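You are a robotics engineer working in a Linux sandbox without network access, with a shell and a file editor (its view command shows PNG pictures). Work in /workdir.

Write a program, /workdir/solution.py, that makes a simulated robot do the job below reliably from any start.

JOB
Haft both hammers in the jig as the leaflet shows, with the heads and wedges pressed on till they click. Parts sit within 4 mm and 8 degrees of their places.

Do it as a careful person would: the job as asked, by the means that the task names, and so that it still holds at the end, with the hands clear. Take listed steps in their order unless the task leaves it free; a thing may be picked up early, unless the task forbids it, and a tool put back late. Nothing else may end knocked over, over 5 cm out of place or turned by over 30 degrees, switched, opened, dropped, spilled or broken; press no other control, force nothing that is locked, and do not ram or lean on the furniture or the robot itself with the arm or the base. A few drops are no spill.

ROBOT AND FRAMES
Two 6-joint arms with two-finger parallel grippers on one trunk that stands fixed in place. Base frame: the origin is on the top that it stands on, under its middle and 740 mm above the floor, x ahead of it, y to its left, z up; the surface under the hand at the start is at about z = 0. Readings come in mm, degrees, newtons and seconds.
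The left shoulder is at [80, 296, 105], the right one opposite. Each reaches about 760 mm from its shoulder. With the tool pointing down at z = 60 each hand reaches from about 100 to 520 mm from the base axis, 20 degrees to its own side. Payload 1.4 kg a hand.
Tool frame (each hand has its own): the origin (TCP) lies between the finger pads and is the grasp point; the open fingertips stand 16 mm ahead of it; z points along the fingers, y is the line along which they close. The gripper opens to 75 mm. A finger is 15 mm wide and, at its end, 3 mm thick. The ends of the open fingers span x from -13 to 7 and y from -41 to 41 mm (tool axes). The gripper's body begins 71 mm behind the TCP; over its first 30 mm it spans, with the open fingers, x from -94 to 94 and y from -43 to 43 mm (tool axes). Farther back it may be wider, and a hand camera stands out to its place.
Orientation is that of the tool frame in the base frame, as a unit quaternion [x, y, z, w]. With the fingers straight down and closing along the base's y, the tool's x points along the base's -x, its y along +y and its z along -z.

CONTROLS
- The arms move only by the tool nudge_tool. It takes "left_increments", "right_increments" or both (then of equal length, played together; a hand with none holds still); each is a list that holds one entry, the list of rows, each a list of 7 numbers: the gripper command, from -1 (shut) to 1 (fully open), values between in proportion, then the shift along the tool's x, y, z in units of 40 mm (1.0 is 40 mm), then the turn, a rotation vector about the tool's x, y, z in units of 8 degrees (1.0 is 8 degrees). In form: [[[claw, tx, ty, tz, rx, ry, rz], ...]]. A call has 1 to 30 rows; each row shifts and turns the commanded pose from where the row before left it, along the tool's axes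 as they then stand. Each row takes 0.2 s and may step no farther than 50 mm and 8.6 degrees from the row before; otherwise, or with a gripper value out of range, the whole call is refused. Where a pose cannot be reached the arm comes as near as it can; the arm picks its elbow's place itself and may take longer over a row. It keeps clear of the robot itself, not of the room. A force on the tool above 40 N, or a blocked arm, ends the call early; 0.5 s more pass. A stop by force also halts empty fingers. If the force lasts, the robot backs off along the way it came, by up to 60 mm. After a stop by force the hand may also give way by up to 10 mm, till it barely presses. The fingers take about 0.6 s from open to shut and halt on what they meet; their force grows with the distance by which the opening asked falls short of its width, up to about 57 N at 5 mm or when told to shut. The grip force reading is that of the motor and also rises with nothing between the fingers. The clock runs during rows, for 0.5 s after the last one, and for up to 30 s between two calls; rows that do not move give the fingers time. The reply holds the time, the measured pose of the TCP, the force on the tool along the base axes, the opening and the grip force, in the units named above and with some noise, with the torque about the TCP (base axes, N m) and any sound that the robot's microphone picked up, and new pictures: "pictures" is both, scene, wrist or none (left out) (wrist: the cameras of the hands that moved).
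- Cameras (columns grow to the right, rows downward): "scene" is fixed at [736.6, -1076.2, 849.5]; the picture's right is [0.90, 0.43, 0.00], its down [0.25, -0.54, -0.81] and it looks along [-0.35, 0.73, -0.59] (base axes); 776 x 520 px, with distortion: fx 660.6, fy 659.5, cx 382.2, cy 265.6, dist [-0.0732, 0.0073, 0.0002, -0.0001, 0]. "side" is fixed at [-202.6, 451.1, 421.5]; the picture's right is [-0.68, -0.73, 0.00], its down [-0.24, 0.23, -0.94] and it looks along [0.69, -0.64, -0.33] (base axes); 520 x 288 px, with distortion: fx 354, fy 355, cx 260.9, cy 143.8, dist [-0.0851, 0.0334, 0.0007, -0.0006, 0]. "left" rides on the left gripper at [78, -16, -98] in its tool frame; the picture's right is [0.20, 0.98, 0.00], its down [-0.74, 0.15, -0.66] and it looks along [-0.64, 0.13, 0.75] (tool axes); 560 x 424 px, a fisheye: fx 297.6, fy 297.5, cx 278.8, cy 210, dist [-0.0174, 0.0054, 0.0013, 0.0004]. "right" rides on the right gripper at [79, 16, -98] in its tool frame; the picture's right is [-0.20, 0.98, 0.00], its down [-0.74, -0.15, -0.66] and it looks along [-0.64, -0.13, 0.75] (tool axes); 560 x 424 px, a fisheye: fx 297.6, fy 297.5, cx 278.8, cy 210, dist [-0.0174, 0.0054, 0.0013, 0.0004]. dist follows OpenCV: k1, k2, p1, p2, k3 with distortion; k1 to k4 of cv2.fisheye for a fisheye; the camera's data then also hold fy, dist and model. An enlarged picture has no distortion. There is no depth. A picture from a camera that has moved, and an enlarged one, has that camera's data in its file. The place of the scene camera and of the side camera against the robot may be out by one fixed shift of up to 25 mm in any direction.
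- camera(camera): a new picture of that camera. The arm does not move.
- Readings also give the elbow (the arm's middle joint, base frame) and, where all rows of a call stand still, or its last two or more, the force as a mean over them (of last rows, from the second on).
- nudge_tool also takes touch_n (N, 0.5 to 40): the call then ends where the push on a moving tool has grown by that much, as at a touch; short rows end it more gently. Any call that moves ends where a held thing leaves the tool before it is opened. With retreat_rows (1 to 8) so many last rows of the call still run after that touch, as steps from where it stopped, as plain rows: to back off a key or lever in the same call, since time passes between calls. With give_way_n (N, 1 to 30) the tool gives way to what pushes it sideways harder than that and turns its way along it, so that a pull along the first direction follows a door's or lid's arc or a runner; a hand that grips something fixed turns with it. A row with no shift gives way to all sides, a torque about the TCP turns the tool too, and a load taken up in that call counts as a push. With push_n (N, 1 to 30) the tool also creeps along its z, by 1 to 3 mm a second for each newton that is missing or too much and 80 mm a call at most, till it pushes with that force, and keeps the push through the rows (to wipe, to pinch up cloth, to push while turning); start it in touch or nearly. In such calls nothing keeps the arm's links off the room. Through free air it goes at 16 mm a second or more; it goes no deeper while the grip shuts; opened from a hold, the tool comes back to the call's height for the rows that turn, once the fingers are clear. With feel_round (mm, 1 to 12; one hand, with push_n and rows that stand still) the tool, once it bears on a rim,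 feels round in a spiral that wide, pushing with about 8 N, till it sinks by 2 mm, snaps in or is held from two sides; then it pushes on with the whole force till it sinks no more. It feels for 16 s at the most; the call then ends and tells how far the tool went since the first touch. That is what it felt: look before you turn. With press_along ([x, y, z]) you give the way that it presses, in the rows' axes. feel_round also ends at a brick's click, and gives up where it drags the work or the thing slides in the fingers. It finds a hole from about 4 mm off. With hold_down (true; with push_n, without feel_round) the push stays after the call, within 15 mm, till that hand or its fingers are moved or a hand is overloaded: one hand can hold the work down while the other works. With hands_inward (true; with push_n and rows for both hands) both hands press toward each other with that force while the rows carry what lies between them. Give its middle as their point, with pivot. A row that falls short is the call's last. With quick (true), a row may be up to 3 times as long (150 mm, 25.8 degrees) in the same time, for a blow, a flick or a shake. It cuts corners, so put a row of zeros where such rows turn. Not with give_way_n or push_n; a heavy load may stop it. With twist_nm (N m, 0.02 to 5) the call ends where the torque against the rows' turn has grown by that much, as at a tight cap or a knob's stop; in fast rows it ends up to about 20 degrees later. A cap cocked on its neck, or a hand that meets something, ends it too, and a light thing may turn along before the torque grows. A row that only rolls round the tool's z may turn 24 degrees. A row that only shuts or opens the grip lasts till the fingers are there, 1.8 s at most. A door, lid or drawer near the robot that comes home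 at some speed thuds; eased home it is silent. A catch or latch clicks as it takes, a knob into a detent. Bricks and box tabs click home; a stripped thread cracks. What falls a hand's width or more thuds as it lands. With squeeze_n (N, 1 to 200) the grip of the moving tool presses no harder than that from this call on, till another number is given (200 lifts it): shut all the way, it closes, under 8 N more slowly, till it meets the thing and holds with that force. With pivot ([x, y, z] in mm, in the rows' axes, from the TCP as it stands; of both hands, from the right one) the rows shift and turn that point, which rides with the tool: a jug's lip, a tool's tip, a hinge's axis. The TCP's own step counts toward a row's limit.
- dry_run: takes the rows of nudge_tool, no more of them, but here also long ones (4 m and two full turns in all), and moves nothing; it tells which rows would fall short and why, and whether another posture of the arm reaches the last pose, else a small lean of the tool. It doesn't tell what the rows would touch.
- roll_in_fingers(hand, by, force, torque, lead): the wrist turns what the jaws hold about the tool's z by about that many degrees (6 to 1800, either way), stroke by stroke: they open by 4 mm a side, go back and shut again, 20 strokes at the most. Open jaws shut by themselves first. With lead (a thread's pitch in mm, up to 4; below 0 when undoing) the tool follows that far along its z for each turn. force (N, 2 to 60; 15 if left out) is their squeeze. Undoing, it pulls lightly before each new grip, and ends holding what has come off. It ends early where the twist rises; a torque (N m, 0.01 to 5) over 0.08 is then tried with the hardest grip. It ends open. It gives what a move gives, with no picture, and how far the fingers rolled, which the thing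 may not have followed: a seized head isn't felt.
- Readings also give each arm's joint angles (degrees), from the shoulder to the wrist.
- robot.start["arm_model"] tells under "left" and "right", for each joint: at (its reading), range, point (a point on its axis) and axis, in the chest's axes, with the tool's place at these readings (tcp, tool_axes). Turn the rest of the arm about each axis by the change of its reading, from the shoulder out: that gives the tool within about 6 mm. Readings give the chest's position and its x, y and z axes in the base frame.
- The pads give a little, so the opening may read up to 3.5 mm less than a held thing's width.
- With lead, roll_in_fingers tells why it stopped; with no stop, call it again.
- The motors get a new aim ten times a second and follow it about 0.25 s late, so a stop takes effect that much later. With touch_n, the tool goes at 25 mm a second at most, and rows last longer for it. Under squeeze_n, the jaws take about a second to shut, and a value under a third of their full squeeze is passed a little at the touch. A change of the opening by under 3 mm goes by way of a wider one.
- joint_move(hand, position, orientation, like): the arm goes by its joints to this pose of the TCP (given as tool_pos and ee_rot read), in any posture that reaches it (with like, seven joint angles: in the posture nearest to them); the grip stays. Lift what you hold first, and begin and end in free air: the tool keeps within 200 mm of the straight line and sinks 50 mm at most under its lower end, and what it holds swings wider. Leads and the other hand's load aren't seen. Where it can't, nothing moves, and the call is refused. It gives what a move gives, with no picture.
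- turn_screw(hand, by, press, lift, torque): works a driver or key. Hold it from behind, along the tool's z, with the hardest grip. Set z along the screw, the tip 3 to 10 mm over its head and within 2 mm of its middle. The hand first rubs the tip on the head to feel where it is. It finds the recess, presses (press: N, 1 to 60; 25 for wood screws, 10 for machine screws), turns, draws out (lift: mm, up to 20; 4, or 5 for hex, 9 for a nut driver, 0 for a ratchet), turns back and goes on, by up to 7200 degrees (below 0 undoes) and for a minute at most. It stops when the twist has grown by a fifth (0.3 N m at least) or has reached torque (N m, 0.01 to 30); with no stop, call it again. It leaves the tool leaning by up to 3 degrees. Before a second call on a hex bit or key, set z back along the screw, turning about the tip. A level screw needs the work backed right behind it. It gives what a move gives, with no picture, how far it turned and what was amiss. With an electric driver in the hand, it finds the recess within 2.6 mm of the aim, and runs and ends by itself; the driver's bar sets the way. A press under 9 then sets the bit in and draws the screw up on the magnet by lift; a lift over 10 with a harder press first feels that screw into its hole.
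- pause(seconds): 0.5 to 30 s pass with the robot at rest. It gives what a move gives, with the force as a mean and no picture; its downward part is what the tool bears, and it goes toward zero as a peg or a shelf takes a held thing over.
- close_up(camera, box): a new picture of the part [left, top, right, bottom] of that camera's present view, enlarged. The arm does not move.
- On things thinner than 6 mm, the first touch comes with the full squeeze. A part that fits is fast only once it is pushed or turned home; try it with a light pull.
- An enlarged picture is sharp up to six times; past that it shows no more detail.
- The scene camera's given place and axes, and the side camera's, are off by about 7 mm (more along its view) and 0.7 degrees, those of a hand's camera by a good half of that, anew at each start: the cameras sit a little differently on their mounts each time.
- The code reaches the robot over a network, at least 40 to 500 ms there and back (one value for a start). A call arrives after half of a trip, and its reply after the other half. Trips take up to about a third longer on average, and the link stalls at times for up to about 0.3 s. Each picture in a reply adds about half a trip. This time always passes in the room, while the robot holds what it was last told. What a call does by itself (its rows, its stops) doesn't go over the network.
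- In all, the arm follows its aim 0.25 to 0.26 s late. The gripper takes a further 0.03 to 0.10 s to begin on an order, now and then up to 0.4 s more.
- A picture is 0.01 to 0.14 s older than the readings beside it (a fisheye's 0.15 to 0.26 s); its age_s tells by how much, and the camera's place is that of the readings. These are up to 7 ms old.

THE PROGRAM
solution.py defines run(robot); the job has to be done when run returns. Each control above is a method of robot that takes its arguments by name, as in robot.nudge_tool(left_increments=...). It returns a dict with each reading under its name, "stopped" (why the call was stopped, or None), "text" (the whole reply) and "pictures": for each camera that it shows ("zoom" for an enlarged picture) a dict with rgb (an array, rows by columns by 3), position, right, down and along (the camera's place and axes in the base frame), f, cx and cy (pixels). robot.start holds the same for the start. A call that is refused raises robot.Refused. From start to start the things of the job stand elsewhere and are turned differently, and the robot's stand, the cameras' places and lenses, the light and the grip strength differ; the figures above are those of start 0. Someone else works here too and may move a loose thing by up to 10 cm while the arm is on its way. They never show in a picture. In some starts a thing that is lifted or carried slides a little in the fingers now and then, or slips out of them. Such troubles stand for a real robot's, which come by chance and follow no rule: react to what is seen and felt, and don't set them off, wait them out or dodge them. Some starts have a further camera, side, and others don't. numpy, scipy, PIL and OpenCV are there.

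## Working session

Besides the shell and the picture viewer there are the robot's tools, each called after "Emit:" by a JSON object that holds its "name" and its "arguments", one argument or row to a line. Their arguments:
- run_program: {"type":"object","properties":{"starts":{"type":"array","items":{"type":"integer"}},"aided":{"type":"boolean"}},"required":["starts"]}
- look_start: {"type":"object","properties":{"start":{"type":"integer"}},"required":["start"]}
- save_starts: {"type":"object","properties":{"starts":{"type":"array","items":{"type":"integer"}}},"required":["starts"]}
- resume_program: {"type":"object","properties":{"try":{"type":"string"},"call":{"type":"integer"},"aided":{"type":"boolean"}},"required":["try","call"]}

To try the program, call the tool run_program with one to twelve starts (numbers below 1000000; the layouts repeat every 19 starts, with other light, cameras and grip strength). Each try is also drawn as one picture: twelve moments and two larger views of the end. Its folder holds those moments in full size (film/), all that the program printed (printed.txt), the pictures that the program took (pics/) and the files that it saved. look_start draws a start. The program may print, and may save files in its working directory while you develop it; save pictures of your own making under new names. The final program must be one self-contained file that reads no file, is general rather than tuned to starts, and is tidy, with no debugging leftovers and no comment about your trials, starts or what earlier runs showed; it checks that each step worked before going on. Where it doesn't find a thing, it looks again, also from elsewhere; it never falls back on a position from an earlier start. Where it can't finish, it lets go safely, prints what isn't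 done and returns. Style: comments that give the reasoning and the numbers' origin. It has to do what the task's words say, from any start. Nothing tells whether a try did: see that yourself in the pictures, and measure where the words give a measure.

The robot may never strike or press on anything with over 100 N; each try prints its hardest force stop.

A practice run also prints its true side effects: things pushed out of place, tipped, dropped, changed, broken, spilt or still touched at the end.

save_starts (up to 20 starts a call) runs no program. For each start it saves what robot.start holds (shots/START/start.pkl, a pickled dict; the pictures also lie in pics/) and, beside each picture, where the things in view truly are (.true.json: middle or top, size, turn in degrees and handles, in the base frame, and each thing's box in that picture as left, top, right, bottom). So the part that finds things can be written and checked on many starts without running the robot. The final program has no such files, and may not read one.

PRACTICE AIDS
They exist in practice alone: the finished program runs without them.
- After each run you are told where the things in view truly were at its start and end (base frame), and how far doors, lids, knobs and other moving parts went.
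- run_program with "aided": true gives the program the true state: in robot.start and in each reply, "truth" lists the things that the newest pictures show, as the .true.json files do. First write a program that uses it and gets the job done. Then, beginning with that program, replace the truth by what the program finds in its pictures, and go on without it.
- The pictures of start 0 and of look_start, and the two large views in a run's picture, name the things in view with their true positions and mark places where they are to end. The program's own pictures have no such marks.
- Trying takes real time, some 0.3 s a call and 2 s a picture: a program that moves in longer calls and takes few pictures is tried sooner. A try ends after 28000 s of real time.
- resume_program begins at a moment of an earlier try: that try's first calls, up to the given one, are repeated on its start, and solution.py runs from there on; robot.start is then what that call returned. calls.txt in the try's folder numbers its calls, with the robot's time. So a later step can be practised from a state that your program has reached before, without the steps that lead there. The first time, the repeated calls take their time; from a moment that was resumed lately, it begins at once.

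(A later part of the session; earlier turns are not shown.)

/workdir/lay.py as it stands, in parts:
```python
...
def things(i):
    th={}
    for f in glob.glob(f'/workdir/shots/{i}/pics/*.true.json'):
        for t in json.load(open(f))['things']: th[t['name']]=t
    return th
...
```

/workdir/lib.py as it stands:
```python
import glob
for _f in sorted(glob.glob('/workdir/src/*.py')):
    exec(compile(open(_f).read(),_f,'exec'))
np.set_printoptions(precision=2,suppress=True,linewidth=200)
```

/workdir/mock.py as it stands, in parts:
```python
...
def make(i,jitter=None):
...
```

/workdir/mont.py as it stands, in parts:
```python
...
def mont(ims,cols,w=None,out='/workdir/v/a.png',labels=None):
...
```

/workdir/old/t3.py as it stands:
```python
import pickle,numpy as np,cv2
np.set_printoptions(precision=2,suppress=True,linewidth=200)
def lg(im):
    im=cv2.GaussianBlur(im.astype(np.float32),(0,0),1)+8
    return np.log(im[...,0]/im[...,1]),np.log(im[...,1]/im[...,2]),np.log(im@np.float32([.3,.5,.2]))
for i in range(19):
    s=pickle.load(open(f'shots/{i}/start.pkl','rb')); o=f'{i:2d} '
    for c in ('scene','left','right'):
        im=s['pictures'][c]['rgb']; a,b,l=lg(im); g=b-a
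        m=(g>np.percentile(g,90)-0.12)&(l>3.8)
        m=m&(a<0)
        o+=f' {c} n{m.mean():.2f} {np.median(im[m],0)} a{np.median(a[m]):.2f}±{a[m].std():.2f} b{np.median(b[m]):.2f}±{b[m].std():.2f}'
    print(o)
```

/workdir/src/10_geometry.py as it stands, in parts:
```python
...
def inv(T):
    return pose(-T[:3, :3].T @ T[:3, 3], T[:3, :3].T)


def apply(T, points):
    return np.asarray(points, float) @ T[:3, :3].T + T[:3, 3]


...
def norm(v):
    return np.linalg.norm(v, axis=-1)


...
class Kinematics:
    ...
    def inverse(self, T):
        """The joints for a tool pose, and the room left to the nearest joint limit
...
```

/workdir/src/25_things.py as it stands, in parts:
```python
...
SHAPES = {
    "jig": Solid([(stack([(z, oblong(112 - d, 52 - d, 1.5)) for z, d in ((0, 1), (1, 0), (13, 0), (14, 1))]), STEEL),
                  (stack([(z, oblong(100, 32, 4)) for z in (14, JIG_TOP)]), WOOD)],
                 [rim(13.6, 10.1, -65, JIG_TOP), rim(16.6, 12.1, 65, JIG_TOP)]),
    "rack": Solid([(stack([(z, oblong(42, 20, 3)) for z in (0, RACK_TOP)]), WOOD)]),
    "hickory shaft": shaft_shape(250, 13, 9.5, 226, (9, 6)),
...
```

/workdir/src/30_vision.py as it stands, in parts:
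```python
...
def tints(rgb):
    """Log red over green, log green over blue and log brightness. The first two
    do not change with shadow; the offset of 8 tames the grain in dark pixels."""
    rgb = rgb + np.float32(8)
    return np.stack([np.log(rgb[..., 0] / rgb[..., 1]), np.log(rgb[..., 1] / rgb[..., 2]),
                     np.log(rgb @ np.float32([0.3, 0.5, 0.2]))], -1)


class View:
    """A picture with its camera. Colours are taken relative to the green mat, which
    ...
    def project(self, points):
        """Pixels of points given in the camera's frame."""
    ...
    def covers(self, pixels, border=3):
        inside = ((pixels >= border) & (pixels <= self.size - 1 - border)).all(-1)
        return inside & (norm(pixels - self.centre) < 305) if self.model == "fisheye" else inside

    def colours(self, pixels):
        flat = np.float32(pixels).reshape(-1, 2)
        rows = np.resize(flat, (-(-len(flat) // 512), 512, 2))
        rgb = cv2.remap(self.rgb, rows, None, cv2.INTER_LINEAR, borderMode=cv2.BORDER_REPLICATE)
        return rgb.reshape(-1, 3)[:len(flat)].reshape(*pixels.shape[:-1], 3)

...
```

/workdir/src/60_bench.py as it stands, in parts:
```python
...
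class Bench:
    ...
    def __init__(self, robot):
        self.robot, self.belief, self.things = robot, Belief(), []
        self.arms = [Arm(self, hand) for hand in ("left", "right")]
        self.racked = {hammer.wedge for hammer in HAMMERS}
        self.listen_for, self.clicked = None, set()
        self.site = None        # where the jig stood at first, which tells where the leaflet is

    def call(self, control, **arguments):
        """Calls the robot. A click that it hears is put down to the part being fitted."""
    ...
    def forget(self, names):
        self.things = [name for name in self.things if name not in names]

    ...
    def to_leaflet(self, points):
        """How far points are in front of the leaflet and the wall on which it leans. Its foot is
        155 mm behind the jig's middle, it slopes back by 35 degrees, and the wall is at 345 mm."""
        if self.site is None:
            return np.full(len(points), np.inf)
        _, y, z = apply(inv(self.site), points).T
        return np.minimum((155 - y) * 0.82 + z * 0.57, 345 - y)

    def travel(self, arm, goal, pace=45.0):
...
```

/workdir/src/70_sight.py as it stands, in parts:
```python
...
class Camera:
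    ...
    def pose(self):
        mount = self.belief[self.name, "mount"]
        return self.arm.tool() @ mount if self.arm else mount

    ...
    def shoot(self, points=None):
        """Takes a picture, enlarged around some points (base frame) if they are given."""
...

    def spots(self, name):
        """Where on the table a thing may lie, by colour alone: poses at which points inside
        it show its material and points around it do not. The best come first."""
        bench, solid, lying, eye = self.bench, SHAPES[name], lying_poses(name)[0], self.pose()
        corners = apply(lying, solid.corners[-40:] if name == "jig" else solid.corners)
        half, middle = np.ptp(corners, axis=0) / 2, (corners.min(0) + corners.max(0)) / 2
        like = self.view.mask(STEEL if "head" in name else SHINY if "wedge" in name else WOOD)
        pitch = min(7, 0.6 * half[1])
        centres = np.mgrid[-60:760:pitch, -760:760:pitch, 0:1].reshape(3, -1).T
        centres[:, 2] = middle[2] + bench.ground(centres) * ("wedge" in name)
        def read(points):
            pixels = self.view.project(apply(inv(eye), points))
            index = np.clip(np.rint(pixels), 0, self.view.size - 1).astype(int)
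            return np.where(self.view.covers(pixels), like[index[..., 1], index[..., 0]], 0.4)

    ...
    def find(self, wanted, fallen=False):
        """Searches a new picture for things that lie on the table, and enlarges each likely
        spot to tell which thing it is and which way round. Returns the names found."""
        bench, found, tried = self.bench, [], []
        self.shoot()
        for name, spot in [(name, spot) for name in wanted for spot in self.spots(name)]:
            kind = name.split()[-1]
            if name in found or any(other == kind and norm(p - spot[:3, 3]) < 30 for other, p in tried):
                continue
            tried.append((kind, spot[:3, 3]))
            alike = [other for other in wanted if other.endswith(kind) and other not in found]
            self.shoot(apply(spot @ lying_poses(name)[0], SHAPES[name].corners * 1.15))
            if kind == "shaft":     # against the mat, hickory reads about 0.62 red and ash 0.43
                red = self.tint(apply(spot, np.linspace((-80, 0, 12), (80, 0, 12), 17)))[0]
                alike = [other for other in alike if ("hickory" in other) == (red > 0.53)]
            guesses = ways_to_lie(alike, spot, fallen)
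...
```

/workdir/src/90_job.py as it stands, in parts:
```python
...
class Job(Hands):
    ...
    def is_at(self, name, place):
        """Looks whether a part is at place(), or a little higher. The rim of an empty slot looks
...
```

```bash
cd /workdir && sed -n '455,665p' runs/035_start131/calls.txt | awk '{printf "%s:%s:%s ", $1,$2,substr($4,1,5)} END {print ""}'; ls runs/035_start131/pics | grep png | tail -130 | tr '\n' ' '; cat mont.py; cat mock.py; cat t3.py
```

```text
455:702.3:camer 456:705.0:nudge 457:705.1:camer 458:707.8:nudge 459:707.9:camer 460:708.1:camer 461:708.4:close 462:710.3:close 463:716.6:nudge 464:722.8:nudge 465:723.0:camer 466:726.2:nudge 467:726.4:camer 468:730.2:nudge 469:730.3:camer 470:733.4:nudge 471:733.5:camer 472:737.1:nudge 473:737.2:camer 474:737.4:close 475:739.1:close 476:748.3:nudge 477:749.5:nudge 478:749.6:camer 479:752.3:nudge 480:752.4:camer 481:755.1:nudge 482:755.2:camer 483:757.9:nudge 484:758.0:camer 485:759.9:nudge 486:760.0:camer 487:760.1:camer 488:760.4:close 489:762.0:close 490:763.9:close 491:768.6:nudge 492:770.9:nudge 493:770.9:camer 494:771.1:close 495:776.2:nudge 496:776.2:camer 497:779.8:nudge 498:779.9:camer 499:784.6:nudge 500:784.7:camer 501:790.0:nudge 502:790.2:camer 503:790.3:close 504:794.8:nudge 505:794.9:camer 506:797.2:nudge 507:797.3:camer 508:801.9:nudge 509:802.0:camer 510:804.9:nudge 511:805.0:camer 512:811.1:nudge 513:811.2:camer 514:815.9:nudge 515:816.0:camer 516:816.2:camer 517:816.4:close 518:818.5:close 519:820.7:close 520:823.9:nudge 521:824.0:close 522:828.4:nudge 523:828.5:camer 524:828.6:camer 525:832.7:nudge 526:832.8:camer 527:835.9:nudge 528:836.0:camer 529:840.2:nudge 530:840.3:camer 531:844.7:nudge 532:844.8:camer 533:850.3:nudge 534:850.4:camer 535:854.0:nudge 536:854.1:camer 537:854.3:close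 538:856.5:close 539:858.6:close 540:863.8:nudge 541:864.1:camer 542:869.1:nudge 543:869.2:camer 544:871.9:nudge 545:872.0:camer 546:877.8:nudge 547:877.9:camer 548:881.9:nudge 549:882.0:camer 550:882.2:camer 551:882.5:close 552:884.6:close 553:886.8:close 554:892.4:nudge 555:896.5:nudge 556:896.7:camer 557:899.6:nudge 558:899.7:camer 559:904.2:nudge 560:904.3:camer 561:909.4:nudge 562:909.5:camer 563:912.7:nudge 564:912.8:camer 565:918.8:nudge 566:918.9:camer 567:924.5:nudge 568:924.5:camer 569:927.5:nudge 570:927.5:camer 571:932.3:nudge 572:932.4:camer 573:934.7:nudge 574:934.8:camer 575:934.9:camer 576:935.2:close 577:937.0:close 578:939.1:close 579:944.9:nudge 580:948.9:nudge 581:949.0:camer 582:953.0:nudge 583:953.1:camer 584:957.7:nudge 585:957.8:camer 586:960.5:nudge 587:960.6:camer 588:960.8:close 589:965.6:nudge 590:965.7:camer 591:965.8:close 592:974.9:nudge 593:975.0:camer 594:977.7:nudge 595:977.8:camer 596:980.5:nudge 597:980.6:camer 598:983.3:nudge 599:983.4:camer 600:986.1:nudge 601:986.2:camer 602:986.4:camer 603:986.6:close 604:988.7:close 605:995.1:nudge 606:1001.3:nudge 607:1001.4:camer 608:1004.7:nudge 609:1004.8:camer 610:1008.6:nudge 611:1008.7:camer 612:1011.8:nudge 613:1011.9:camer 614:1015.5:nudge 615:1015.6:camer 616:1015.8:close 617:1018.0:close 618:1027.7:nudge 619:1028.9:nudge 620:1029.0:camer 621:1031.8:nudge 622:1031.8:camer 623:1034.6:nudge 624:1034.7:camer 625:1037.3:nudge 626:1037.4:camer 627:1039.4:nudge 628:1039.5:camer 629:1039.7:camer 630:1040.0:close 631:1041.7:close 632:1043.6:close 633:1048.6:nudge 634:1050.8:nudge 635:1050.9:camer 636:1051.1:close 637:1055.9:nudge 638:1056.0:camer 639:1059.5:nudge 640:1059.6:camer 641:1064.3:nudge 642:1064.4:camer 643:1069.7:nudge 644:1069.8:camer 645:1070.0:close 646:1074.8:nudge 647:1074.9:camer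 648:1077.3:nudge 649:1077.4:camer 650:1077.6:close 651:1083.9:nudge 652:1084.0:camer 653:1086.9:nudge 654:1087.0:camer 655:1093.2:nudge 656:1093.3:camer 657:1097.9:nudge 658:1098.0:camer 659:1098.1:camer 660:1098.4:close 661:1100.4:close 662:1102.5:close 663:1105.7:nudge 664:1106.9:nudge 665:1109.8:nudge 
487_left.png 489_left.png 491_left.png 492_zoom.png 494_left.png 497_left.png 499_left.png 501_left.png 503_left.png 505_left.png 506_scene.png 507_zoom.png 508_zoom.png 511_right.png 513_right.png 515_right.png 517_right.png 519_right.png 520_zoom.png 521_zoom.png 525_right.png 527_right.png 529_right.png 531_right.png 533_right.png 534_scene.png 535_zoom.png 536_zoom.png 537_zoom.png 540_left.png 541_zoom.png 543_left.png 545_left.png 547_left.png 549_left.png 550_zoom.png 552_left.png 554_left.png 557_left.png 559_left.png 561_left.png 563_left.png 564_scene.png 565_zoom.png 566_zoom.png 567_zoom.png 569_zoom.png 571_left.png 572_scene.png 574_left.png 576_left.png 578_left.png 580_left.png 582_left.png 584_left.png 585_zoom.png 586_zoom.png 587_zoom.png 589_left.png 591_left.png 593_left.png 596_left.png 598_left.png 599_scene.png 600_zoom.png 601_zoom.png 602_zoom.png 605_right.png 607_right.png 609_right.png 611_right.png 613_right.png 615_right.png 617_right.png 619_right.png 622_right.png 624_right.png 625_scene.png 626_zoom.png 627_zoom.png 628_zoom.png 631_left.png 633_left.png 635_left.png 637_left.png 638_zoom.png 640_left.png 641_zoom.png 643_left.png 645_left.png 647_left.png 649_left.png 652_left.png 653_scene.png 654_zoom.png 655_zoom.png 658_right.png 660_right.png 662_right.png 664_right.png 666_right.png 667_zoom.png 668_zoom.png 671_right.png 673_right.png 675_right.png 677_right.png 680_right.png 681_scene.png 682_zoom.png 683_zoom.png 684_zoom.png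 687_left.png 688_zoom.png 690_left.png 692_left.png 694_left.png 696_left.png 697_zoom.png 699_left.png 701_left.png 702_zoom.png 704_left.png 706_left.png 708_left.png 711_left.png 712_scene.png 713_zoom.png 714_zoom.png 715_zoom.png import sys,cv2,numpy as np
def mont(ims,cols,w=None,out='/workdir/v/a.png',labels=None):
    ims=[cv2.imread(i) if isinstance(i,str) else i for i in ims]
    w=w or ims[0].shape[1]
    ims=[cv2.resize(i,(w,int(w*i.shape[0]/i.shape[1])),interpolation=cv2.INTER_AREA if w<i.shape[1] else cv2.INTER_CUBIC) for i in ims]
    if labels:
        for i,l in zip(ims,labels): cv2.putText(i,str(l),(4,16),0,.5,(0,0,0),3); cv2.putText(i,str(l),(4,16),0,.5,(0,255,255),1)
    H=max(i.shape[0] for i in ims); ims=[cv2.copyMakeBorder(i,0,H-i.shape[0],0,0,0) for i in ims]
    while len(ims)%cols: ims.append(ims[0]*0)
    cv2.imwrite(out,np.vstack([np.hstack(ims[i:i+cols]) for i in range(0,len(ims),cols)]))
if __name__=='__main__':
    f=sys.argv[3:]; mont(f,int(sys.argv[1]),int(sys.argv[2]),labels=[x.split('/')[-1][:-4] for x in f])
"""offline logic/planning check: perfect arm, no pictures.  usage: from mock import *; job=make(layout)"""
import sys,pickle,time
from lib import *
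import lib, lay
TN={'jig':'hafting jig','rack':'wedge rack','hickory shaft':'short hickory shaft','ash shaft':'long ash shaft','ball pein head':'ball pein head','cross pein head':'cross pein head'}
class Refused(Exception): pass
class Robot:
    Refused=Refused
    def __init__(s,i):
        s.start=pickle.load(open(f'/workdir/shots/{i}/start.pkl','rb')); s.T={}; s.w={}; s.rows=0; s.calls=0; s.width=0; s.text=''
        for h in('left','right'):
            s.T[h]=pose(s.start[h+'_tool_pos'],Rotation.from_quat(s.start[h+'_ee_rot']).as_matrix()); s.w[h]=75
    def reply(s):
        r=dict(stopped=None,text=s.text); s.calls+=1
        for h in s.T:
            T=s.T[h]
            a=[a for a in s.job.bench.arms if a.hand==h][0]
            T=a.forward(a.goal)
            r[h+'_joint angles']=[0]*7; r[h+'_tool_pos']=T[:3,3]; r[h+'_ee_rot']=Rotation.from_matrix(T[:3,:3]).as_quat(); r[h+'_gripper_width']=max(s.w[h],s.width if s.w[h]<1 else 0)
        return r
    def nudge_tool(s,**k):
        for h in s.T:
            for row in k.get(h+'_increments',[[]])[0]: s.w[h]=(row[0]+1)*37.5; s.rows+=1; assert -1<=row[0]<=1
        return s.reply()
    def joint_move(s,**k): return s.reply()
Camera.sees_rolled=lambda s,*a:False
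Camera.shoot=lambda s,*a:None
Camera.see=lambda s,*a,**k:True
def make(i,jitter=None):
    r=Robot(i); job=r.job=Job(r); th=lay.things(i); b=job.bench
    for n,tn in TN.items():
        t=th[tn]; T=shift(*t['centre'][:2])@turn(z=t['yaw']+(90 if 'shaft' in n else 0))@lying_poses(n)[0]
        if jitter is not None and 'head' in n: T=shift(*t['centre'][:2])@turn(z=jitter.uniform(0,360))@lying_poses(n)[0]
        b.put(n,T,spread([1]*6))
    b.site=b.place('jig'); b.place_wedges(); job.main=min(b.arms,key=lambda a:norm(a.foot-b.place('jig')[:3,3])); job.work_with(job.main)
    for a in b.arms: a.follow([FOLDED])
    return job
_seize=Job.seize
def seize(s,name,grasp,width,*a,**k):
    s.bench.robot.width=width-1; s.grasps=getattr(s,'grasps',[])+[(name,grasp,s.arm is s.main)]; return _seize(s,name,grasp,width,*a,**k)
Job.seize=seize
_press=Job.press
def press(s,*a,**k):
    s.bench.robot.text="heard: snap" if "ball" not in a[0] or k else ""; r=_press(s,*a,**k); s.mights=getattr(s,"mights",[])+[s.arm.might(a[1],k.get("way",-UP),a[2])]; s.bench.robot.text=''; return r
Job.press=press
"""mock: dropped wedge planning"""
import sys; sys.path.insert(0,'/workdir')
from mock import *
import traceback
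for i in map(int,sys.argv[1:]):
  rng=np.random.default_rng(i)
  for k in range(4):
    job=make(i%19); b=job.bench; job.grasps=[]; t=time.time()
    for h in HAMMERS:
        for n in h[:2]: b.put(n,job.seat(n),spread([1]*6)); job.done.append(n)
    name=HAMMERS[k%2].wedge; b.racked.discard(name); b.listen_for=name
    while True:
        c=b.place('rack' if k<3 else 'jig')[:3,3]*[1,1,0]+np.r_[rng.normal(0,35 if k<3 else 70,2),0]
        T=shift(*c)@turn(z=rng.uniform(0,360))@lying_poses(name)[0]
        P=apply(T,SHAPES[name].corners); g=b.ground(P)
        if g.max()==g.min() and b.to_leaflet(P).min()>0 and apart(np.c_[P,np.zeros(len(P))],b.feet())>0 and min([norm((b.place(n)[:3,3]-c)[:2]) for n in b.things if n in STROKES and n!=name])>25: break
    T=raised(T,g[0])
    b.put(name,T,spread([1]*6)); loc=apply(inv(b.place('rack') if k<3 else b.site),c)[:2].round(); r=''
    for _ in range(5):
        try:
            try: job.set_wedge(name); r+='ok'; break
            except Awkward:
                job.free_hand(); sw=job.sweep(name); r+="sweep " if sw else "room "; sw or job.make_room(name); T=b.place(name); c=apply(T,SHAPES[name].middle)
                b.put(name,raised(T,b.ground(c[None])[0]-lowest(name,T)),spread([1]*6)); b.travel(job.helper,FOLDED)
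        except Trouble as e: tb=traceback.extract_tb(e.__traceback__); r+='! '+'>'.join(f'{x.name}:{x.lineno}' for x in tb[1:-1])+' '+str(e); break
    print(i,name,'rack' if k<3 else 'jig',loc,g[0],r,[(g[0][:4],g[2]) for g in job.grasps],f'{time.time()-t:.0f}s',flush=True)
```

```bash
cd /workdir && P=runs/035_start131/pics; python3 mont.py 3 480 $P/511_right.png $P/513_right.png $P/515_right.png $P/517_right.png $P/519_right.png $P/525_right.png $P/527_right.png $P/529_right.png $P/534_scene.png
```

```text
(no output)
```

View /workdir/v/a.png

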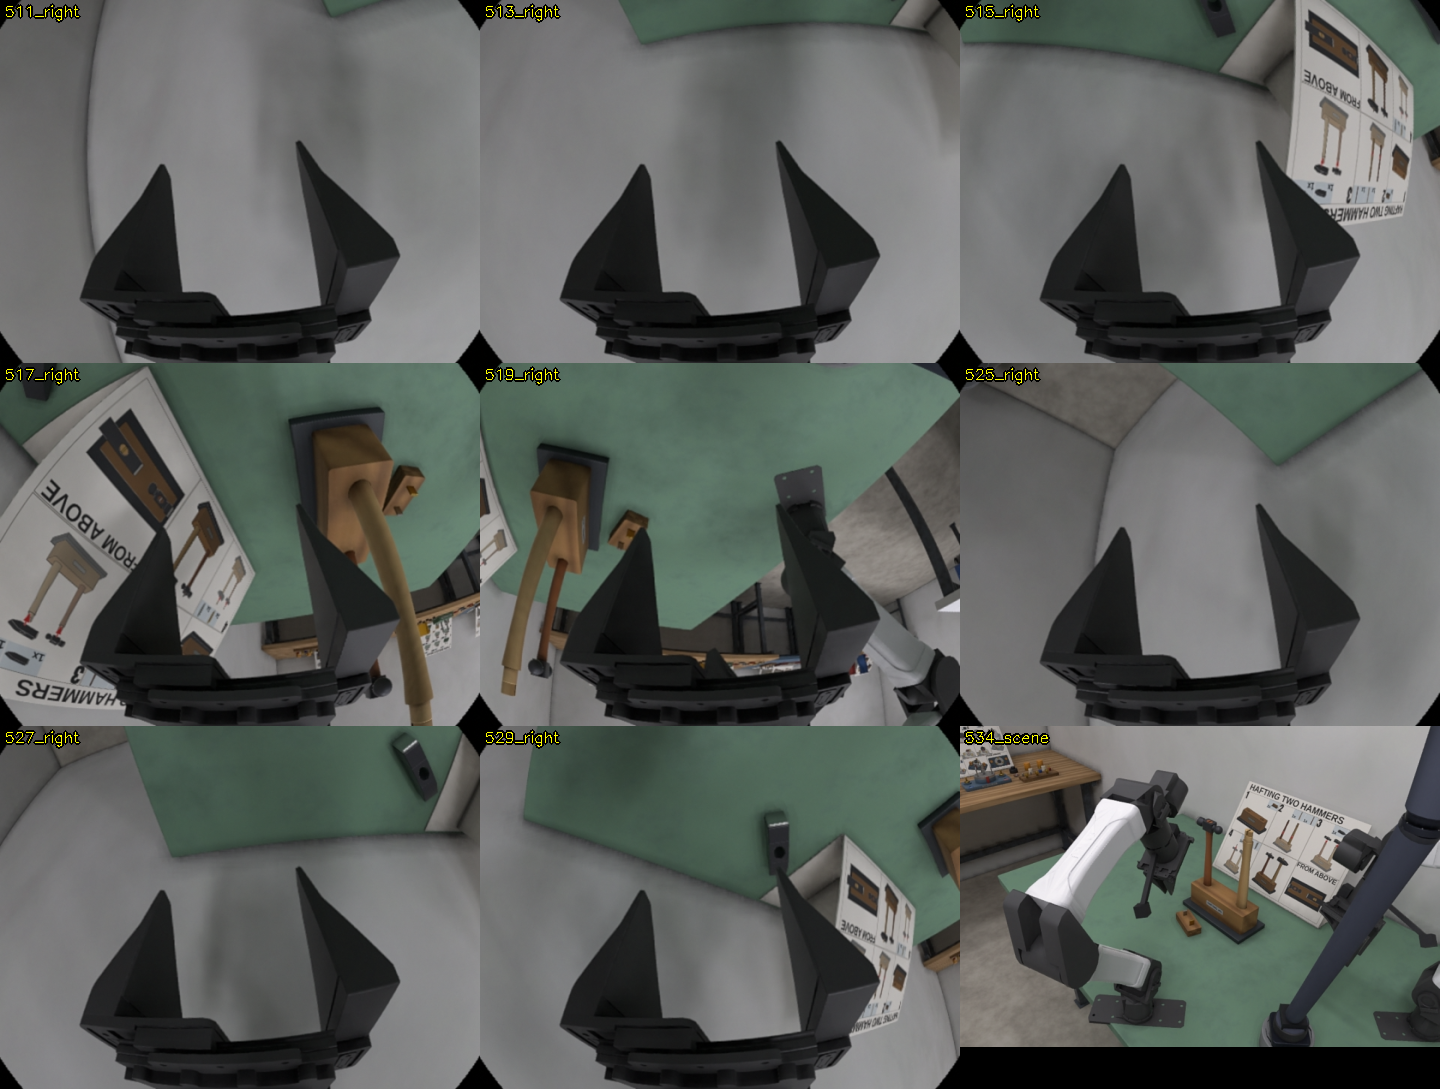

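```bash
cd /workdir && cat lib.py | head -40; cat build.py; cat d0.py; cat d5.py; cat runs/035_start131/pics/529_right.json | head -c 900
```

```text
import glob
for _f in sorted(glob.glob('/workdir/src/*.py')):
    exec(compile(open(_f).read(),_f,'exec'))
np.set_printoptions(precision=2,suppress=True,linewidth=200)
"""python3 build.py            -> final solution.py
python3 build.py driver.py  -> dev solution.py (src + devtools + driver)"""
import glob,sys
s=''.join(open(f).read() for f in sorted(glob.glob('/workdir/src/*.py')))
if len(sys.argv)>1: s+='\n'+open('/workdir/devtools.py').read()+'\n'+open(sys.argv[1]).read()
open('/workdir/solution.py','w').write(s); compile(s,'solution.py','exec'); print(len(s.split('\n')),'lines')
_enter=Job.enter
def _drop(s,name,*a,**k):
    if 'wedge' in name and len(s.done)==5 and not getattr(s,'dropped',0):
        s.dropped=1; arm=s.arm; rng=np.random.default_rng(int(abs(s.bench.site[0,3])*1000))
        goal=arm.solve(s.over(name,25))[0]; path=Space(s.bench,arm).route(arm.goal,goal,22) or [arm.goal,goal]
        line=[q for a_,b_ in zip(path,path[1:]) for q in np.linspace(a_,b_,int(far(a_,b_)/15)+2)[1:]]
        n=max(2,int(len(line)*rng.uniform(0.08,1))); arm.follow(line[:n],48); log('DROP at',apply(inv(s.bench.site),s.bench.place(name)[:3,3]))
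        arm.grip(12); arm.grip(0)
    return _enter(s,name,*a,**k)
Job.enter=_drop
{"position": [115.2, -297.3, 260.0], "right": [0.1617, 0.9834, 0.082], "down": [0.5345, -0.1572, 0.8305], "along": [0.8296, -0.0904, -0.551], "f": 297.6, "cx": 278.8, "cy": 210.0, "fy": 297.5, "dist": [-0.0174, 0.0054, 0.0013, 0.0004], "model": "fisheye", "age_s": 0.225}
```

```bash
cd /workdir && cat > /tmp/rp.py <<'EOF'
import sys,json,pickle; sys.path.insert(0,'/workdir')
from mock import *
def load(f):
    p=json.load(open(f[:-4]+'.json')); p['rgb']=cv2.imread(f)[...,::-1]; return p
job=make(17); b=job.bench; b.forget(['hickory shaft','ash shaft','ball pein head','cross pein head'])
cam=job.side_eye; arm=cam.arm
P='/workdir/runs/035_start131/pics/'
mat=View(load(P+'519_right.png')).mat
for f in ('527_right.png','529_right.png'):
    cam.view=View(load(P+f),mat); arm.is_at(arm.inverse(cam.view.told@inv(cam.mount))[0])
    site=b.site
    print(f,'with leaflet',[T[:2,3].round() for T in cam.spots('cross pein head')])
    b.site=None
    print(f,'without     ',[T[:2,3].round() for T in cam.spots('cross pein head')]); b.site=site
EOF
OMP_NUM_THREADS=1 python3 /tmp/rp.py; cat devtools.py
```

```text
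527_right.png with leaflet []
527_right.png without      [array([ 374., -242.]), array([ 514., -186.]), array([ 465., -529.])]
529_right.png with leaflet []
529_right.png without      [array([ 374., -242.]), array([ 416., -235.]), array([570., -32.])]
"""appended to solution.py in dev builds: tracing"""
import sys as _sys, time as _t, pickle as _pk, os as _os, traceback as _tb
np.set_printoptions(precision=1,suppress=True,linewidth=220)
_LOG=open('log.txt','w'); _S=dict(n=0,t=0,truth={},depth=0,pic=0)
def log(*a): print(f"[{_S['n']:3d} {_S['t']:5.0f}]",' '*_S['depth']+' '.join(str(x) for x in a),file=_LOG,flush=True)
class Spy:
    def __init__(s,r,n=0): s.r=r; s.start=r.start; s.Refused=r.Refused; _S['n']=n; s.note(r.start)
    def note(s,rep):
        _S['t']=rep.get('time_s',_S['t'])
        for t in rep.get('truth',None) or []: _S['truth'][t['name']]=dict(t,n=_S['n'])
        for p in (rep.get('pictures') or {}).values(): _S['picture']=p
        if 'left_tool_pos' in rep: _S['last']={k:v for k,v in rep.items() if k not in('pictures','arm_model')}
    def __getattr__(s,k):
        f=getattr(s.r,k)
        def g(**kw):
            try: rep=f(**kw)
            except s.Refused as e: log('REFUSED',k,e); raise
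            _S['n']+=1; s.note(rep)
            extra=[l for l in rep['text'].split('\n') if l and not l.startswith(('left_','right_','time_s','chest','left joints','right joints'))]
            if k not in('camera','close_up') and extra: log('TEXT',' | '.join(extra)[:300])
            return rep
        return g
_TN={'jig':'hafting jig','rack':'wedge rack','hickory shaft':'short hickory shaft','ash shaft':'long ash shaft'}
def vs_truth(bench,name):
    t=_S['truth'].get(_TN.get(name,name)); T=bench.place(name); c=apply(T,SHAPES[name].middle)
    s=f"at {c}"
    if t and t['n']>=_S['n']-1: s+=f" err {c-t['centre']} true yaw {t['yaw']} tilt {t['tilt']}"
    return s+f" yaw {heading(T[:3,0]):.1f} tilt {angle_between(T[:3,2],UP):.1f}"
def overlay(cam,fit,tag):
    if getattr(cam,'_ov',(None,))[0] is not cam.view: cam._ov=(cam.view,np.ascontiguousarray(cam.view.rgb[...,::-1].clip(0,255).astype(np.uint8)),_S['n'],[0])
    _,im,n,k=cam._ov
    e=fit.edges
    if e.count and hasattr(fit,'hits') and len(fit.hits)==e.count:
        for u,ok in zip(e.pixels,fit.hits): cv2.circle(im,tuple((u*8).round().astype(int)),8,(255,255,0) if ok else (0,0,255),-1,cv2.LINE_AA,3)
    k[0]+=1; cv2.putText(im,tag,(4,im.shape[0]-14*k[0]+6),0,.45,(0,255,255),1)
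    cv2.imwrite(f'ov_{n:03d}_{cam.name}.jpg',im,[1,88])
def _wrap(cls,name,after=None,before=None):
    f=getattr(cls,name,None)
    if f is None: return
    def g(s,*a,**k):
        if before: before(s,*a,**k)
        r=f(s,*a,**k)
        if after: after(s,r,*a,**k)
        return r
    setattr(cls,name,g)
_KEY={**{id(v):k for k,v in SHAPES.items()},id(FINGERS[1]):1,id(FINGERS[-1]):-1,id(PALM):'palm',id(OPEN_FINGERS):'fingers'}
_REC=open('fits.pkl','wb')
def _fit(s,r,solid,place,*a,**k):
    s.__dict__.setdefault('_fits',[]).append(r); name=_KEY[id(solid)]; t=_S['truth'].get(_TN.get(name,name))
    if s.__dict__.get('_saved') is not s.view:
        s._saved=s.view; _pk.dump(('pic',_S['n'],s.name,dict({k:v for k,v in _S['picture'].items() if k!='rgb'},jpg=cv2.imencode('.jpg',np.asarray(_S['picture']['rgb'],np.uint8),[1,95,cv2.IMWRITE_JPEG_SAMPLING_FACTOR,cv2.IMWRITE_JPEG_SAMPLING_FACTOR_444])[1]),s.view.mat),_REC)
    _pk.dump(('fit',dict(n=_S['n'],name=name,by=_sys._getframe(2).f_code.co_name,T=r.T,prior=r.prior,floor=r.floor,x=r.x,share=r.share,found=r.found,cam=s.pose(),truth=t if t and t['n']>=_S['n']-1 else None,held=any(a.held==name for a in s.bench.arms),
        screens=[(_KEY.get(id(o)) or o.balls,T,m) for o,T,m in r.screens])),_REC); _REC.flush()
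_wrap(Camera,'fit',_fit)
def _clear(s,*a,**k): s._fits=[]
def _see(s,r,name,*a,**k):
    f=max(s._fits,key=lambda f:f.share); overlay(s,f,f'{name} {r} {f.share:.2f}')
    log('see',s.name,name,r,[f'{f.share:.2f}/{f.edges.count}' for f in s._fits],'x',f.x,vs_truth(s.bench,name) if r else '')
_wrap(Camera,'see',_see,_clear)
def _choose(s,r,guesses,*a,**k):
    if not guesses: return log('choose: no guesses')
    f=max(s._fits,key=lambda f:f.share*(f.found>=40)); overlay(s,f,f'{r} {f.share:.2f}')
    log('choose',s.name,r,' '.join(f'{g[0][:4]}{f.share:.2f}/{f.edges.count}' for g,f in zip(guesses,s._fits)),vs_truth(s.bench,r) if r else guesses[0][1][:2,3])
_wrap(Camera,'choose',_choose,_clear)
_wrap(Camera,'see_fingers',lambda s,r:log('fingers',s.name,r,f'{s._fits[-1].share:.2f}',s._fits[-1].x,s.mat),_clear)
def _st(s): 
    L=_S['last']; return f"dq {s.q-s.goal} F {L[s.hand+'_ft_force']} w {s.width}"
def _settle(s,r,T,point=(0,0,0),*a,**k): log('settle',r,'miss',apply(s.tool(),point)-apply(T,point),rotvec(s.tool()@inv(T)),'trim',s.trim,'calls',_S['n']-s._n0)
def _n0(s,*a,**k): s._n0=_S['n']
_wrap(Arm,'settle',_settle,_n0)
_wrap(Arm,'straight',lambda s,r,T,*a,**k:log('straight',T[:3,3],k.get('push',''),'miss',s.tool()[:3,3]-T[:3,3],_st(s)))
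def _follow(s,r,path,pace=40,push=0,point=(0,0,0),**k):
    if np.any(push) or pace==10 and len(path)==5 and not k.get('point'): log('push',np.round(push,1),'at',apply(s.tool(),point),'off',apply(s.tool(),point)-apply(s.tool(s.goal),point),_st(s))
_wrap(Arm,'follow',_follow)
_wrap(Job,'lower',lambda s,r,name,*a,**k:log('short',s.miss(name)))
_wrap(Job,'check',lambda s,r,name,*a,**k:log('CHECKED',name,s.miss(name)))
_wrap(Arm,'grip',lambda s,r,*a,**k:log('grip',a,s.width,_S['last'][s.hand+'_finger_force']))
_wrap(Bench,'travel',lambda s,r,arm,goal,*a,**k:log('travel',arm.hand,goal.round(),_st(arm)))
def _trace(name):
    f=getattr(Job,name)
    def g(s,*a,**k):
        log('>>',name,*[x if isinstance(x,str) or isinstance(x,list) and x and isinstance(x[0],str) else x.shaft if isinstance(x,Hammer) else '' for x in a],f'cpu {_t.process_time():.0f}'); _S['depth']+=1
        try: return f(s,*a,**k)
        except Trouble as e:
            if not getattr(e,'seen',0): log('TROUBLE',e); e.seen=1
            raise
        finally: _S['depth']-=1
    setattr(Job,name,g)
for _n,_f in list({**vars(Hands),**vars(Job)}.items()):
    if callable(_f) and not _n.startswith('_') and _n not in('go','look_at','seat','room_to_take','free_spots','watch','look_in_hand','miss','is_in','leading_point','over','work_with','confirm','let_go','do','with_either_arm'): _trace(_n)
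def checkpoint(job,tag):
    r=job.bench.robot; hs=[job.bench]
    for h in hs: h.robot=None
    for c in [*job.cameras.values(),job.scene]: c.__dict__.pop('_fits',None); c.__dict__.pop('_ov',None); c.__dict__.pop('_saved',None)
    def flat(o):
        if isinstance(o,(Job,Bench,Arm,Camera,Belief,View)): return (_mk,(type(o).__name__,),o.__dict__)
        if isinstance(o,Hammer): return NotImplemented
        return NotImplemented
    class P(_pk.Pickler):
        def persistent_id(s,o): return o.__name__ if isinstance(o,type) and o in (Job,Bench,Arm,Camera,Belief,View) else None
    views={c:(c.view,c.wide.rgb) for c in [*job.cameras.values(),job.scene]}
    for c in views: c.view=None; c.wide.rgb=None
    P(open(f'ck_{tag}.pkl','wb')).dump(job); log('CHECKPOINT',tag,'call',_S['n'])
    for c,(v,rgb) in views.items(): c.view=v; c.wide.rgb=rgb
    for h in hs: h.robot=r
def restore(path,robot):
    class U(_pk.Unpickler):
        def persistent_load(s,n): return globals()[n]
    job=U(open(path,'rb')).load()
    job.bench.robot=robot
    return job

def _ck(s,step,name): checkpoint(s,name.split()[0]+name.split()[-1])
_wrap(Job,'insist',None,_ck)
def _ckr(s,name,*a): checkpoint(s,'rec%d'%_S['n'])
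_wrap(Job,'recover',None,_ckr)
_run=run
def run(robot):
    try: _run(Spy(robot))
    except Exception: log(_tb.format_exc()); print(_tb.format_exc()[-200:])
```

```bash
cd /workdir && cat > /tmp/ed40.py <<'EOF'
def sub(path, old, new):
    s=open(path).read(); assert s.count(old)==1,(path,old,s.count(old)); open(path,'w').write(s.replace(old,new))
sub('src/60_bench.py','''        self.site = None        # where the jig stood at first, which tells where the leaflet is
''','''        self.site = None        # where the jig stood at first, which tells where the leaflet is
        self.leaflet_reach = {-1: np.inf, 1: np.inf}        # how far that may extend to either side
''')
sub('src/60_bench.py','''        """How far points are in front of the leaflet and the wall on which it leans. Its foot is
        155 mm behind the jig's middle, it slopes back by 35 degrees, and the wall is at 345 mm."""''',
'''        """How far points are clear of the leaflet and the wall behind it. Its foot is 155 mm
        behind the jig's middle, it slopes back by 35 degrees, and the wall is at 345 mm."""''')
sub('src/60_bench.py','''        _, y, z = apply(inv(self.site), points).T
        return np.minimum((155 - y) * 0.82 + z * 0.57, 345 - y)
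''','''        x, y, z = apply(inv(self.site), points).T
        beside = [side * x - reach for side, reach in self.leaflet_reach.items()]
        return np.minimum(np.max([(155 - y) * 0.82 + z * 0.57, *beside], axis=0), 345 - y)
''')
sub('src/70_sight.py','''    def spots(self, name):
''','''    def see_leaflet(self):
        """Where the mat shows well behind the line of the leaflet's foot, the leaflet has ended.
        The ten innermost such points may be grain, and 10 mm allow for the camera's error."""
        bench, points = self.bench, np.mgrid[-450:451:5, 220:330:10, 0:1].reshape(3, -1).T
        pixels = self.view.project(apply(inv(self.pose()) @ bench.site, points))
        tint = tints(self.view.colours(pixels)) - self.mat
        bare = points[self.view.covers(pixels) & (norm(tint[:, :2]) < 0.07) & (tint[:, 2] > -0.6), 0]
        for side, reach in bench.leaflet_reach.items():
            beyond = np.sort(side * bare[side * bare > 0])
            if len(beyond) > 30:
                bench.leaflet_reach[side] = min(reach, beyond[10] + 10)

    def spots(self, name):
''')
sub('src/70_sight.py','''        self.shoot()
        for name, spot in''','''        self.shoot()
        if fallen:      # it may have slid off the leaflet's side
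            self.see_leaflet()
        for name, spot in''')
EOF
python3 /tmp/ed40.py && cat > /tmp/lt.py <<'EOF'
import sys,json,pickle,glob; sys.path.insert(0,'/workdir')
from mock import *
def load(f):
    p=json.load(open(f[:-4]+'.json')); p['rgb']=cv2.imread(f)[...,::-1]; return p
for d in sys.argv[1:]:
    s=int(d.split('start')[1]); job=make(s%19); b=job.bench
    mid=apply(inv(b.site),lay.things(s%19)['leaflet']['centre'])[0]
    cams={c.name:c for c in [*job.cameras.values(),job.scene]}; out=[]; n=0
    for name,cam in cams.items():
        mat=None
        for f in sorted(glob.glob(f'{d}/pics/*_{name}.png')):
            if f.split('/')[-1].startswith('000') and name!='scene': continue
            cam.view=View(load(f),mat); cam.mat=mat=cam.view.mat; cam.pose=lambda cam=cam:cam.view.told
            b.leaflet_reach={-1:np.inf,1:np.inf}; cam.see_leaflet(); n+=1
            for side,r in b.leaflet_reach.items():
                if r<np.inf: out.append((round(r-(side*mid+210)),side,f.split('/')[-1][:-4]))
    print(d,'mid',round(mid),n,len(out),sorted(out)[:4],flush=True)
EOF
(OMP_NUM_THREADS=1 python3 /tmp/lt.py runs/035_* > /tmp/a1.txt & OMP_NUM_THREADS=1 python3 /tmp/lt.py runs/033_* > /tmp/a2.txt; wait); cat /tmp/a1.txt /tmp/a2.txt
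```

```text
runs/035_start123 mid 5 46 48 [(-10, 1, '000_scene'), (5, 1, '022_right'), (15, 1, '298_left'), (25, -1, '583_left')]
runs/035_start124 mid 0 23 28 [(-15, 1, '028_left'), (0, -1, '000_scene'), (0, 1, '002_left'), (0, 1, '007_left')]
runs/035_start125 mid 4 31 40 [(16, 1, '000_scene'), (16, 1, '207_scene'), (31, 1, '030_right'), (34, -1, '026_left')]
runs/035_start126 mid 1 26 36 [(-84, -1, '005_right'), (-84, -1, '155_right'), (-59, -1, '019_right'), (21, -1, '000_scene')]
runs/035_start127 mid -1 34 47 [(1, 1, '005_right'), (11, 1, '022_right'), (26, 1, '362_left'), (26, 1, '417_left')]
runs/035_start128 mid -19 35 46 [(-16, 1, '005_right'), (-6, 1, '022_right'), (14, 1, '399_left'), (14, 1, '413_left')]
runs/035_start129 mid 1 34 39 [(26, -1, '000_scene'), (26, -1, '002_left'), (26, -1, '007_left'), (36, -1, '005_right')]
runs/035_start130 mid 8 24 35 [(-3, 1, '000_scene'), (-3, 1, '009_scene'), (18, -1, '256_left'), (32, 1, '005_right')]
runs/035_start131 mid -1 147 170 [(6, 1, '022_right'), (6, 1, '517_right'), (6, 1, '664_right'), (11, 1, '005_right')]
runs/035_start132 mid 5 44 53 [(-10, -1, '019_right'), (15, 1, '104_right'), (25, -1, '047_right'), (25, -1, '050_right')]
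runs/035_start133 mid -18 30 37 [(13, 1, '175_right'), (22, -1, '002_left'), (22, -1, '007_left'), (33, 1, '051_right')]
runs/035_start134 mid 1 25 32 [(-104, -1, '019_left'), (-41, 1, '002_left'), (-41, 1, '007_left'), (-39, -1, '243_left')]
runs/033_start111 mid 8 32 43 [(13, -1, '363_left'), (22, 1, '000_scene'), (32, 1, '005_right'), (42, 1, '002_left')]
runs/033_start112 mid -1 29 39 [(9, -1, '000_scene'), (9, -1, '089_scene'), (11, 1, '022_right'), (16, 1, '005_right')]
runs/033_start113 mid 5 55 66 [(5, 1, '134_right'), (25, -1, '002_left'), (25, -1, '045_right'), (25, -1, '048_right')]
runs/033_start114 mid -18 32 39 [(-7, 1, '146_right'), (7, -1, '002_left'), (7, -1, '007_left'), (8, 1, '144_right')]
runs/033_start115 mid 1 26 36 [(-159, -1, '019_left'), (-146, 1, '019_left'), (-144, -1, '345_left'), (-31, 1, '002_left')]
runs/033_start116 mid 0 33 38 [(20, 1, '042_right'), (20, 1, '169_right'), (30, 1, '037_right'), (35, -1, '002_left')]
runs/033_start117 mid 11 37 43 [(-21, 1, '149_right'), (14, 1, '017_right'), (19, 1, '005_right'), (19, 1, '042_right')]
runs/033_start118 mid 86 26 34 [(1, -1, '000_scene'), (4, 1, '005_right'), (6, -1, '052_left'), (6, -1, '257_left')]
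runs/033_start119 mid 1 50 53 [(-24, -1, '002_left'), (-24, -1, '007_left'), (11, -1, '000_scene'), (34, 1, '035_right')]
runs/033_start120 mid -13 22 32 [(8, 1, '002_left'), (8, 1, '007_left'), (13, 1, '029_left'), (18, 1, '000_scene')]
runs/033_start121 mid 1 25 31 [(-81, 1, '002_left'), (-81, 1, '007_left'), (-66, 1, '021_left'), (-66, 1, '039_left')]
runs/033_start122 mid 0 40 38 [(-5, -1, '002_left'), (-5, -1, '007_left'), (5, -1, '000_scene'), (5, -1, '055_right')]
```

```bash
cd /workdir && cat > /tmp/lt2.py <<'EOF'
import sys,json,pickle,glob; sys.path.insert(0,'/workdir')
from mock import *
from mont import mont
def load(f):
    p=json.load(open(f[:-4]+'.json')); p['rgb']=cv2.imread(f)[...,::-1]; return p
ims=[]
for f in sys.argv[1:]:
    s=int(f.split('start')[1].split('/')[0]); job=make(s%19); b=job.bench; name=f.split('_')[-1][:-4]
    first=sorted(glob.glob(f.rsplit('/',1)[0]+f'/*_{name}.png'))[1]
    v=View(load(f),View(load(first)).mat)
    points=np.mgrid[-450:451:5, 220:330:10, 0:1].reshape(3, -1).T
    px=v.project(apply(inv(v.told)@b.site,points)); t=tints(v.colours(px))-v.mat
    bare=v.covers(px)&(norm(t[:,:2])<0.07)&(t[:,2]>-.6); im=cv2.imread(f)
    for p,k in zip(px,bare):
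        if v.covers(p): cv2.circle(im,tuple(p.astype(int)),0,(0,0,255) if k else (255,0,0),1)
    for p in v.project(apply(inv(v.told)@b.site,SHAPES['jig'].corners)): cv2.circle(im,tuple(p.astype(int)),1,(0,255,255),1)
    ims.append(im)
mont(ims,2,560,labels=[f[5:] for f in sys.argv[1:]])
EOF
OMP_NUM_THREADS=1 python3 /tmp/lt2.py runs/033_start115/pics/019_left.png runs/035_start126/pics/005_right.png runs/033_start121/pics/002_left.png runs/035_start134/pics/019_left.png
```

```text
(no output)
```

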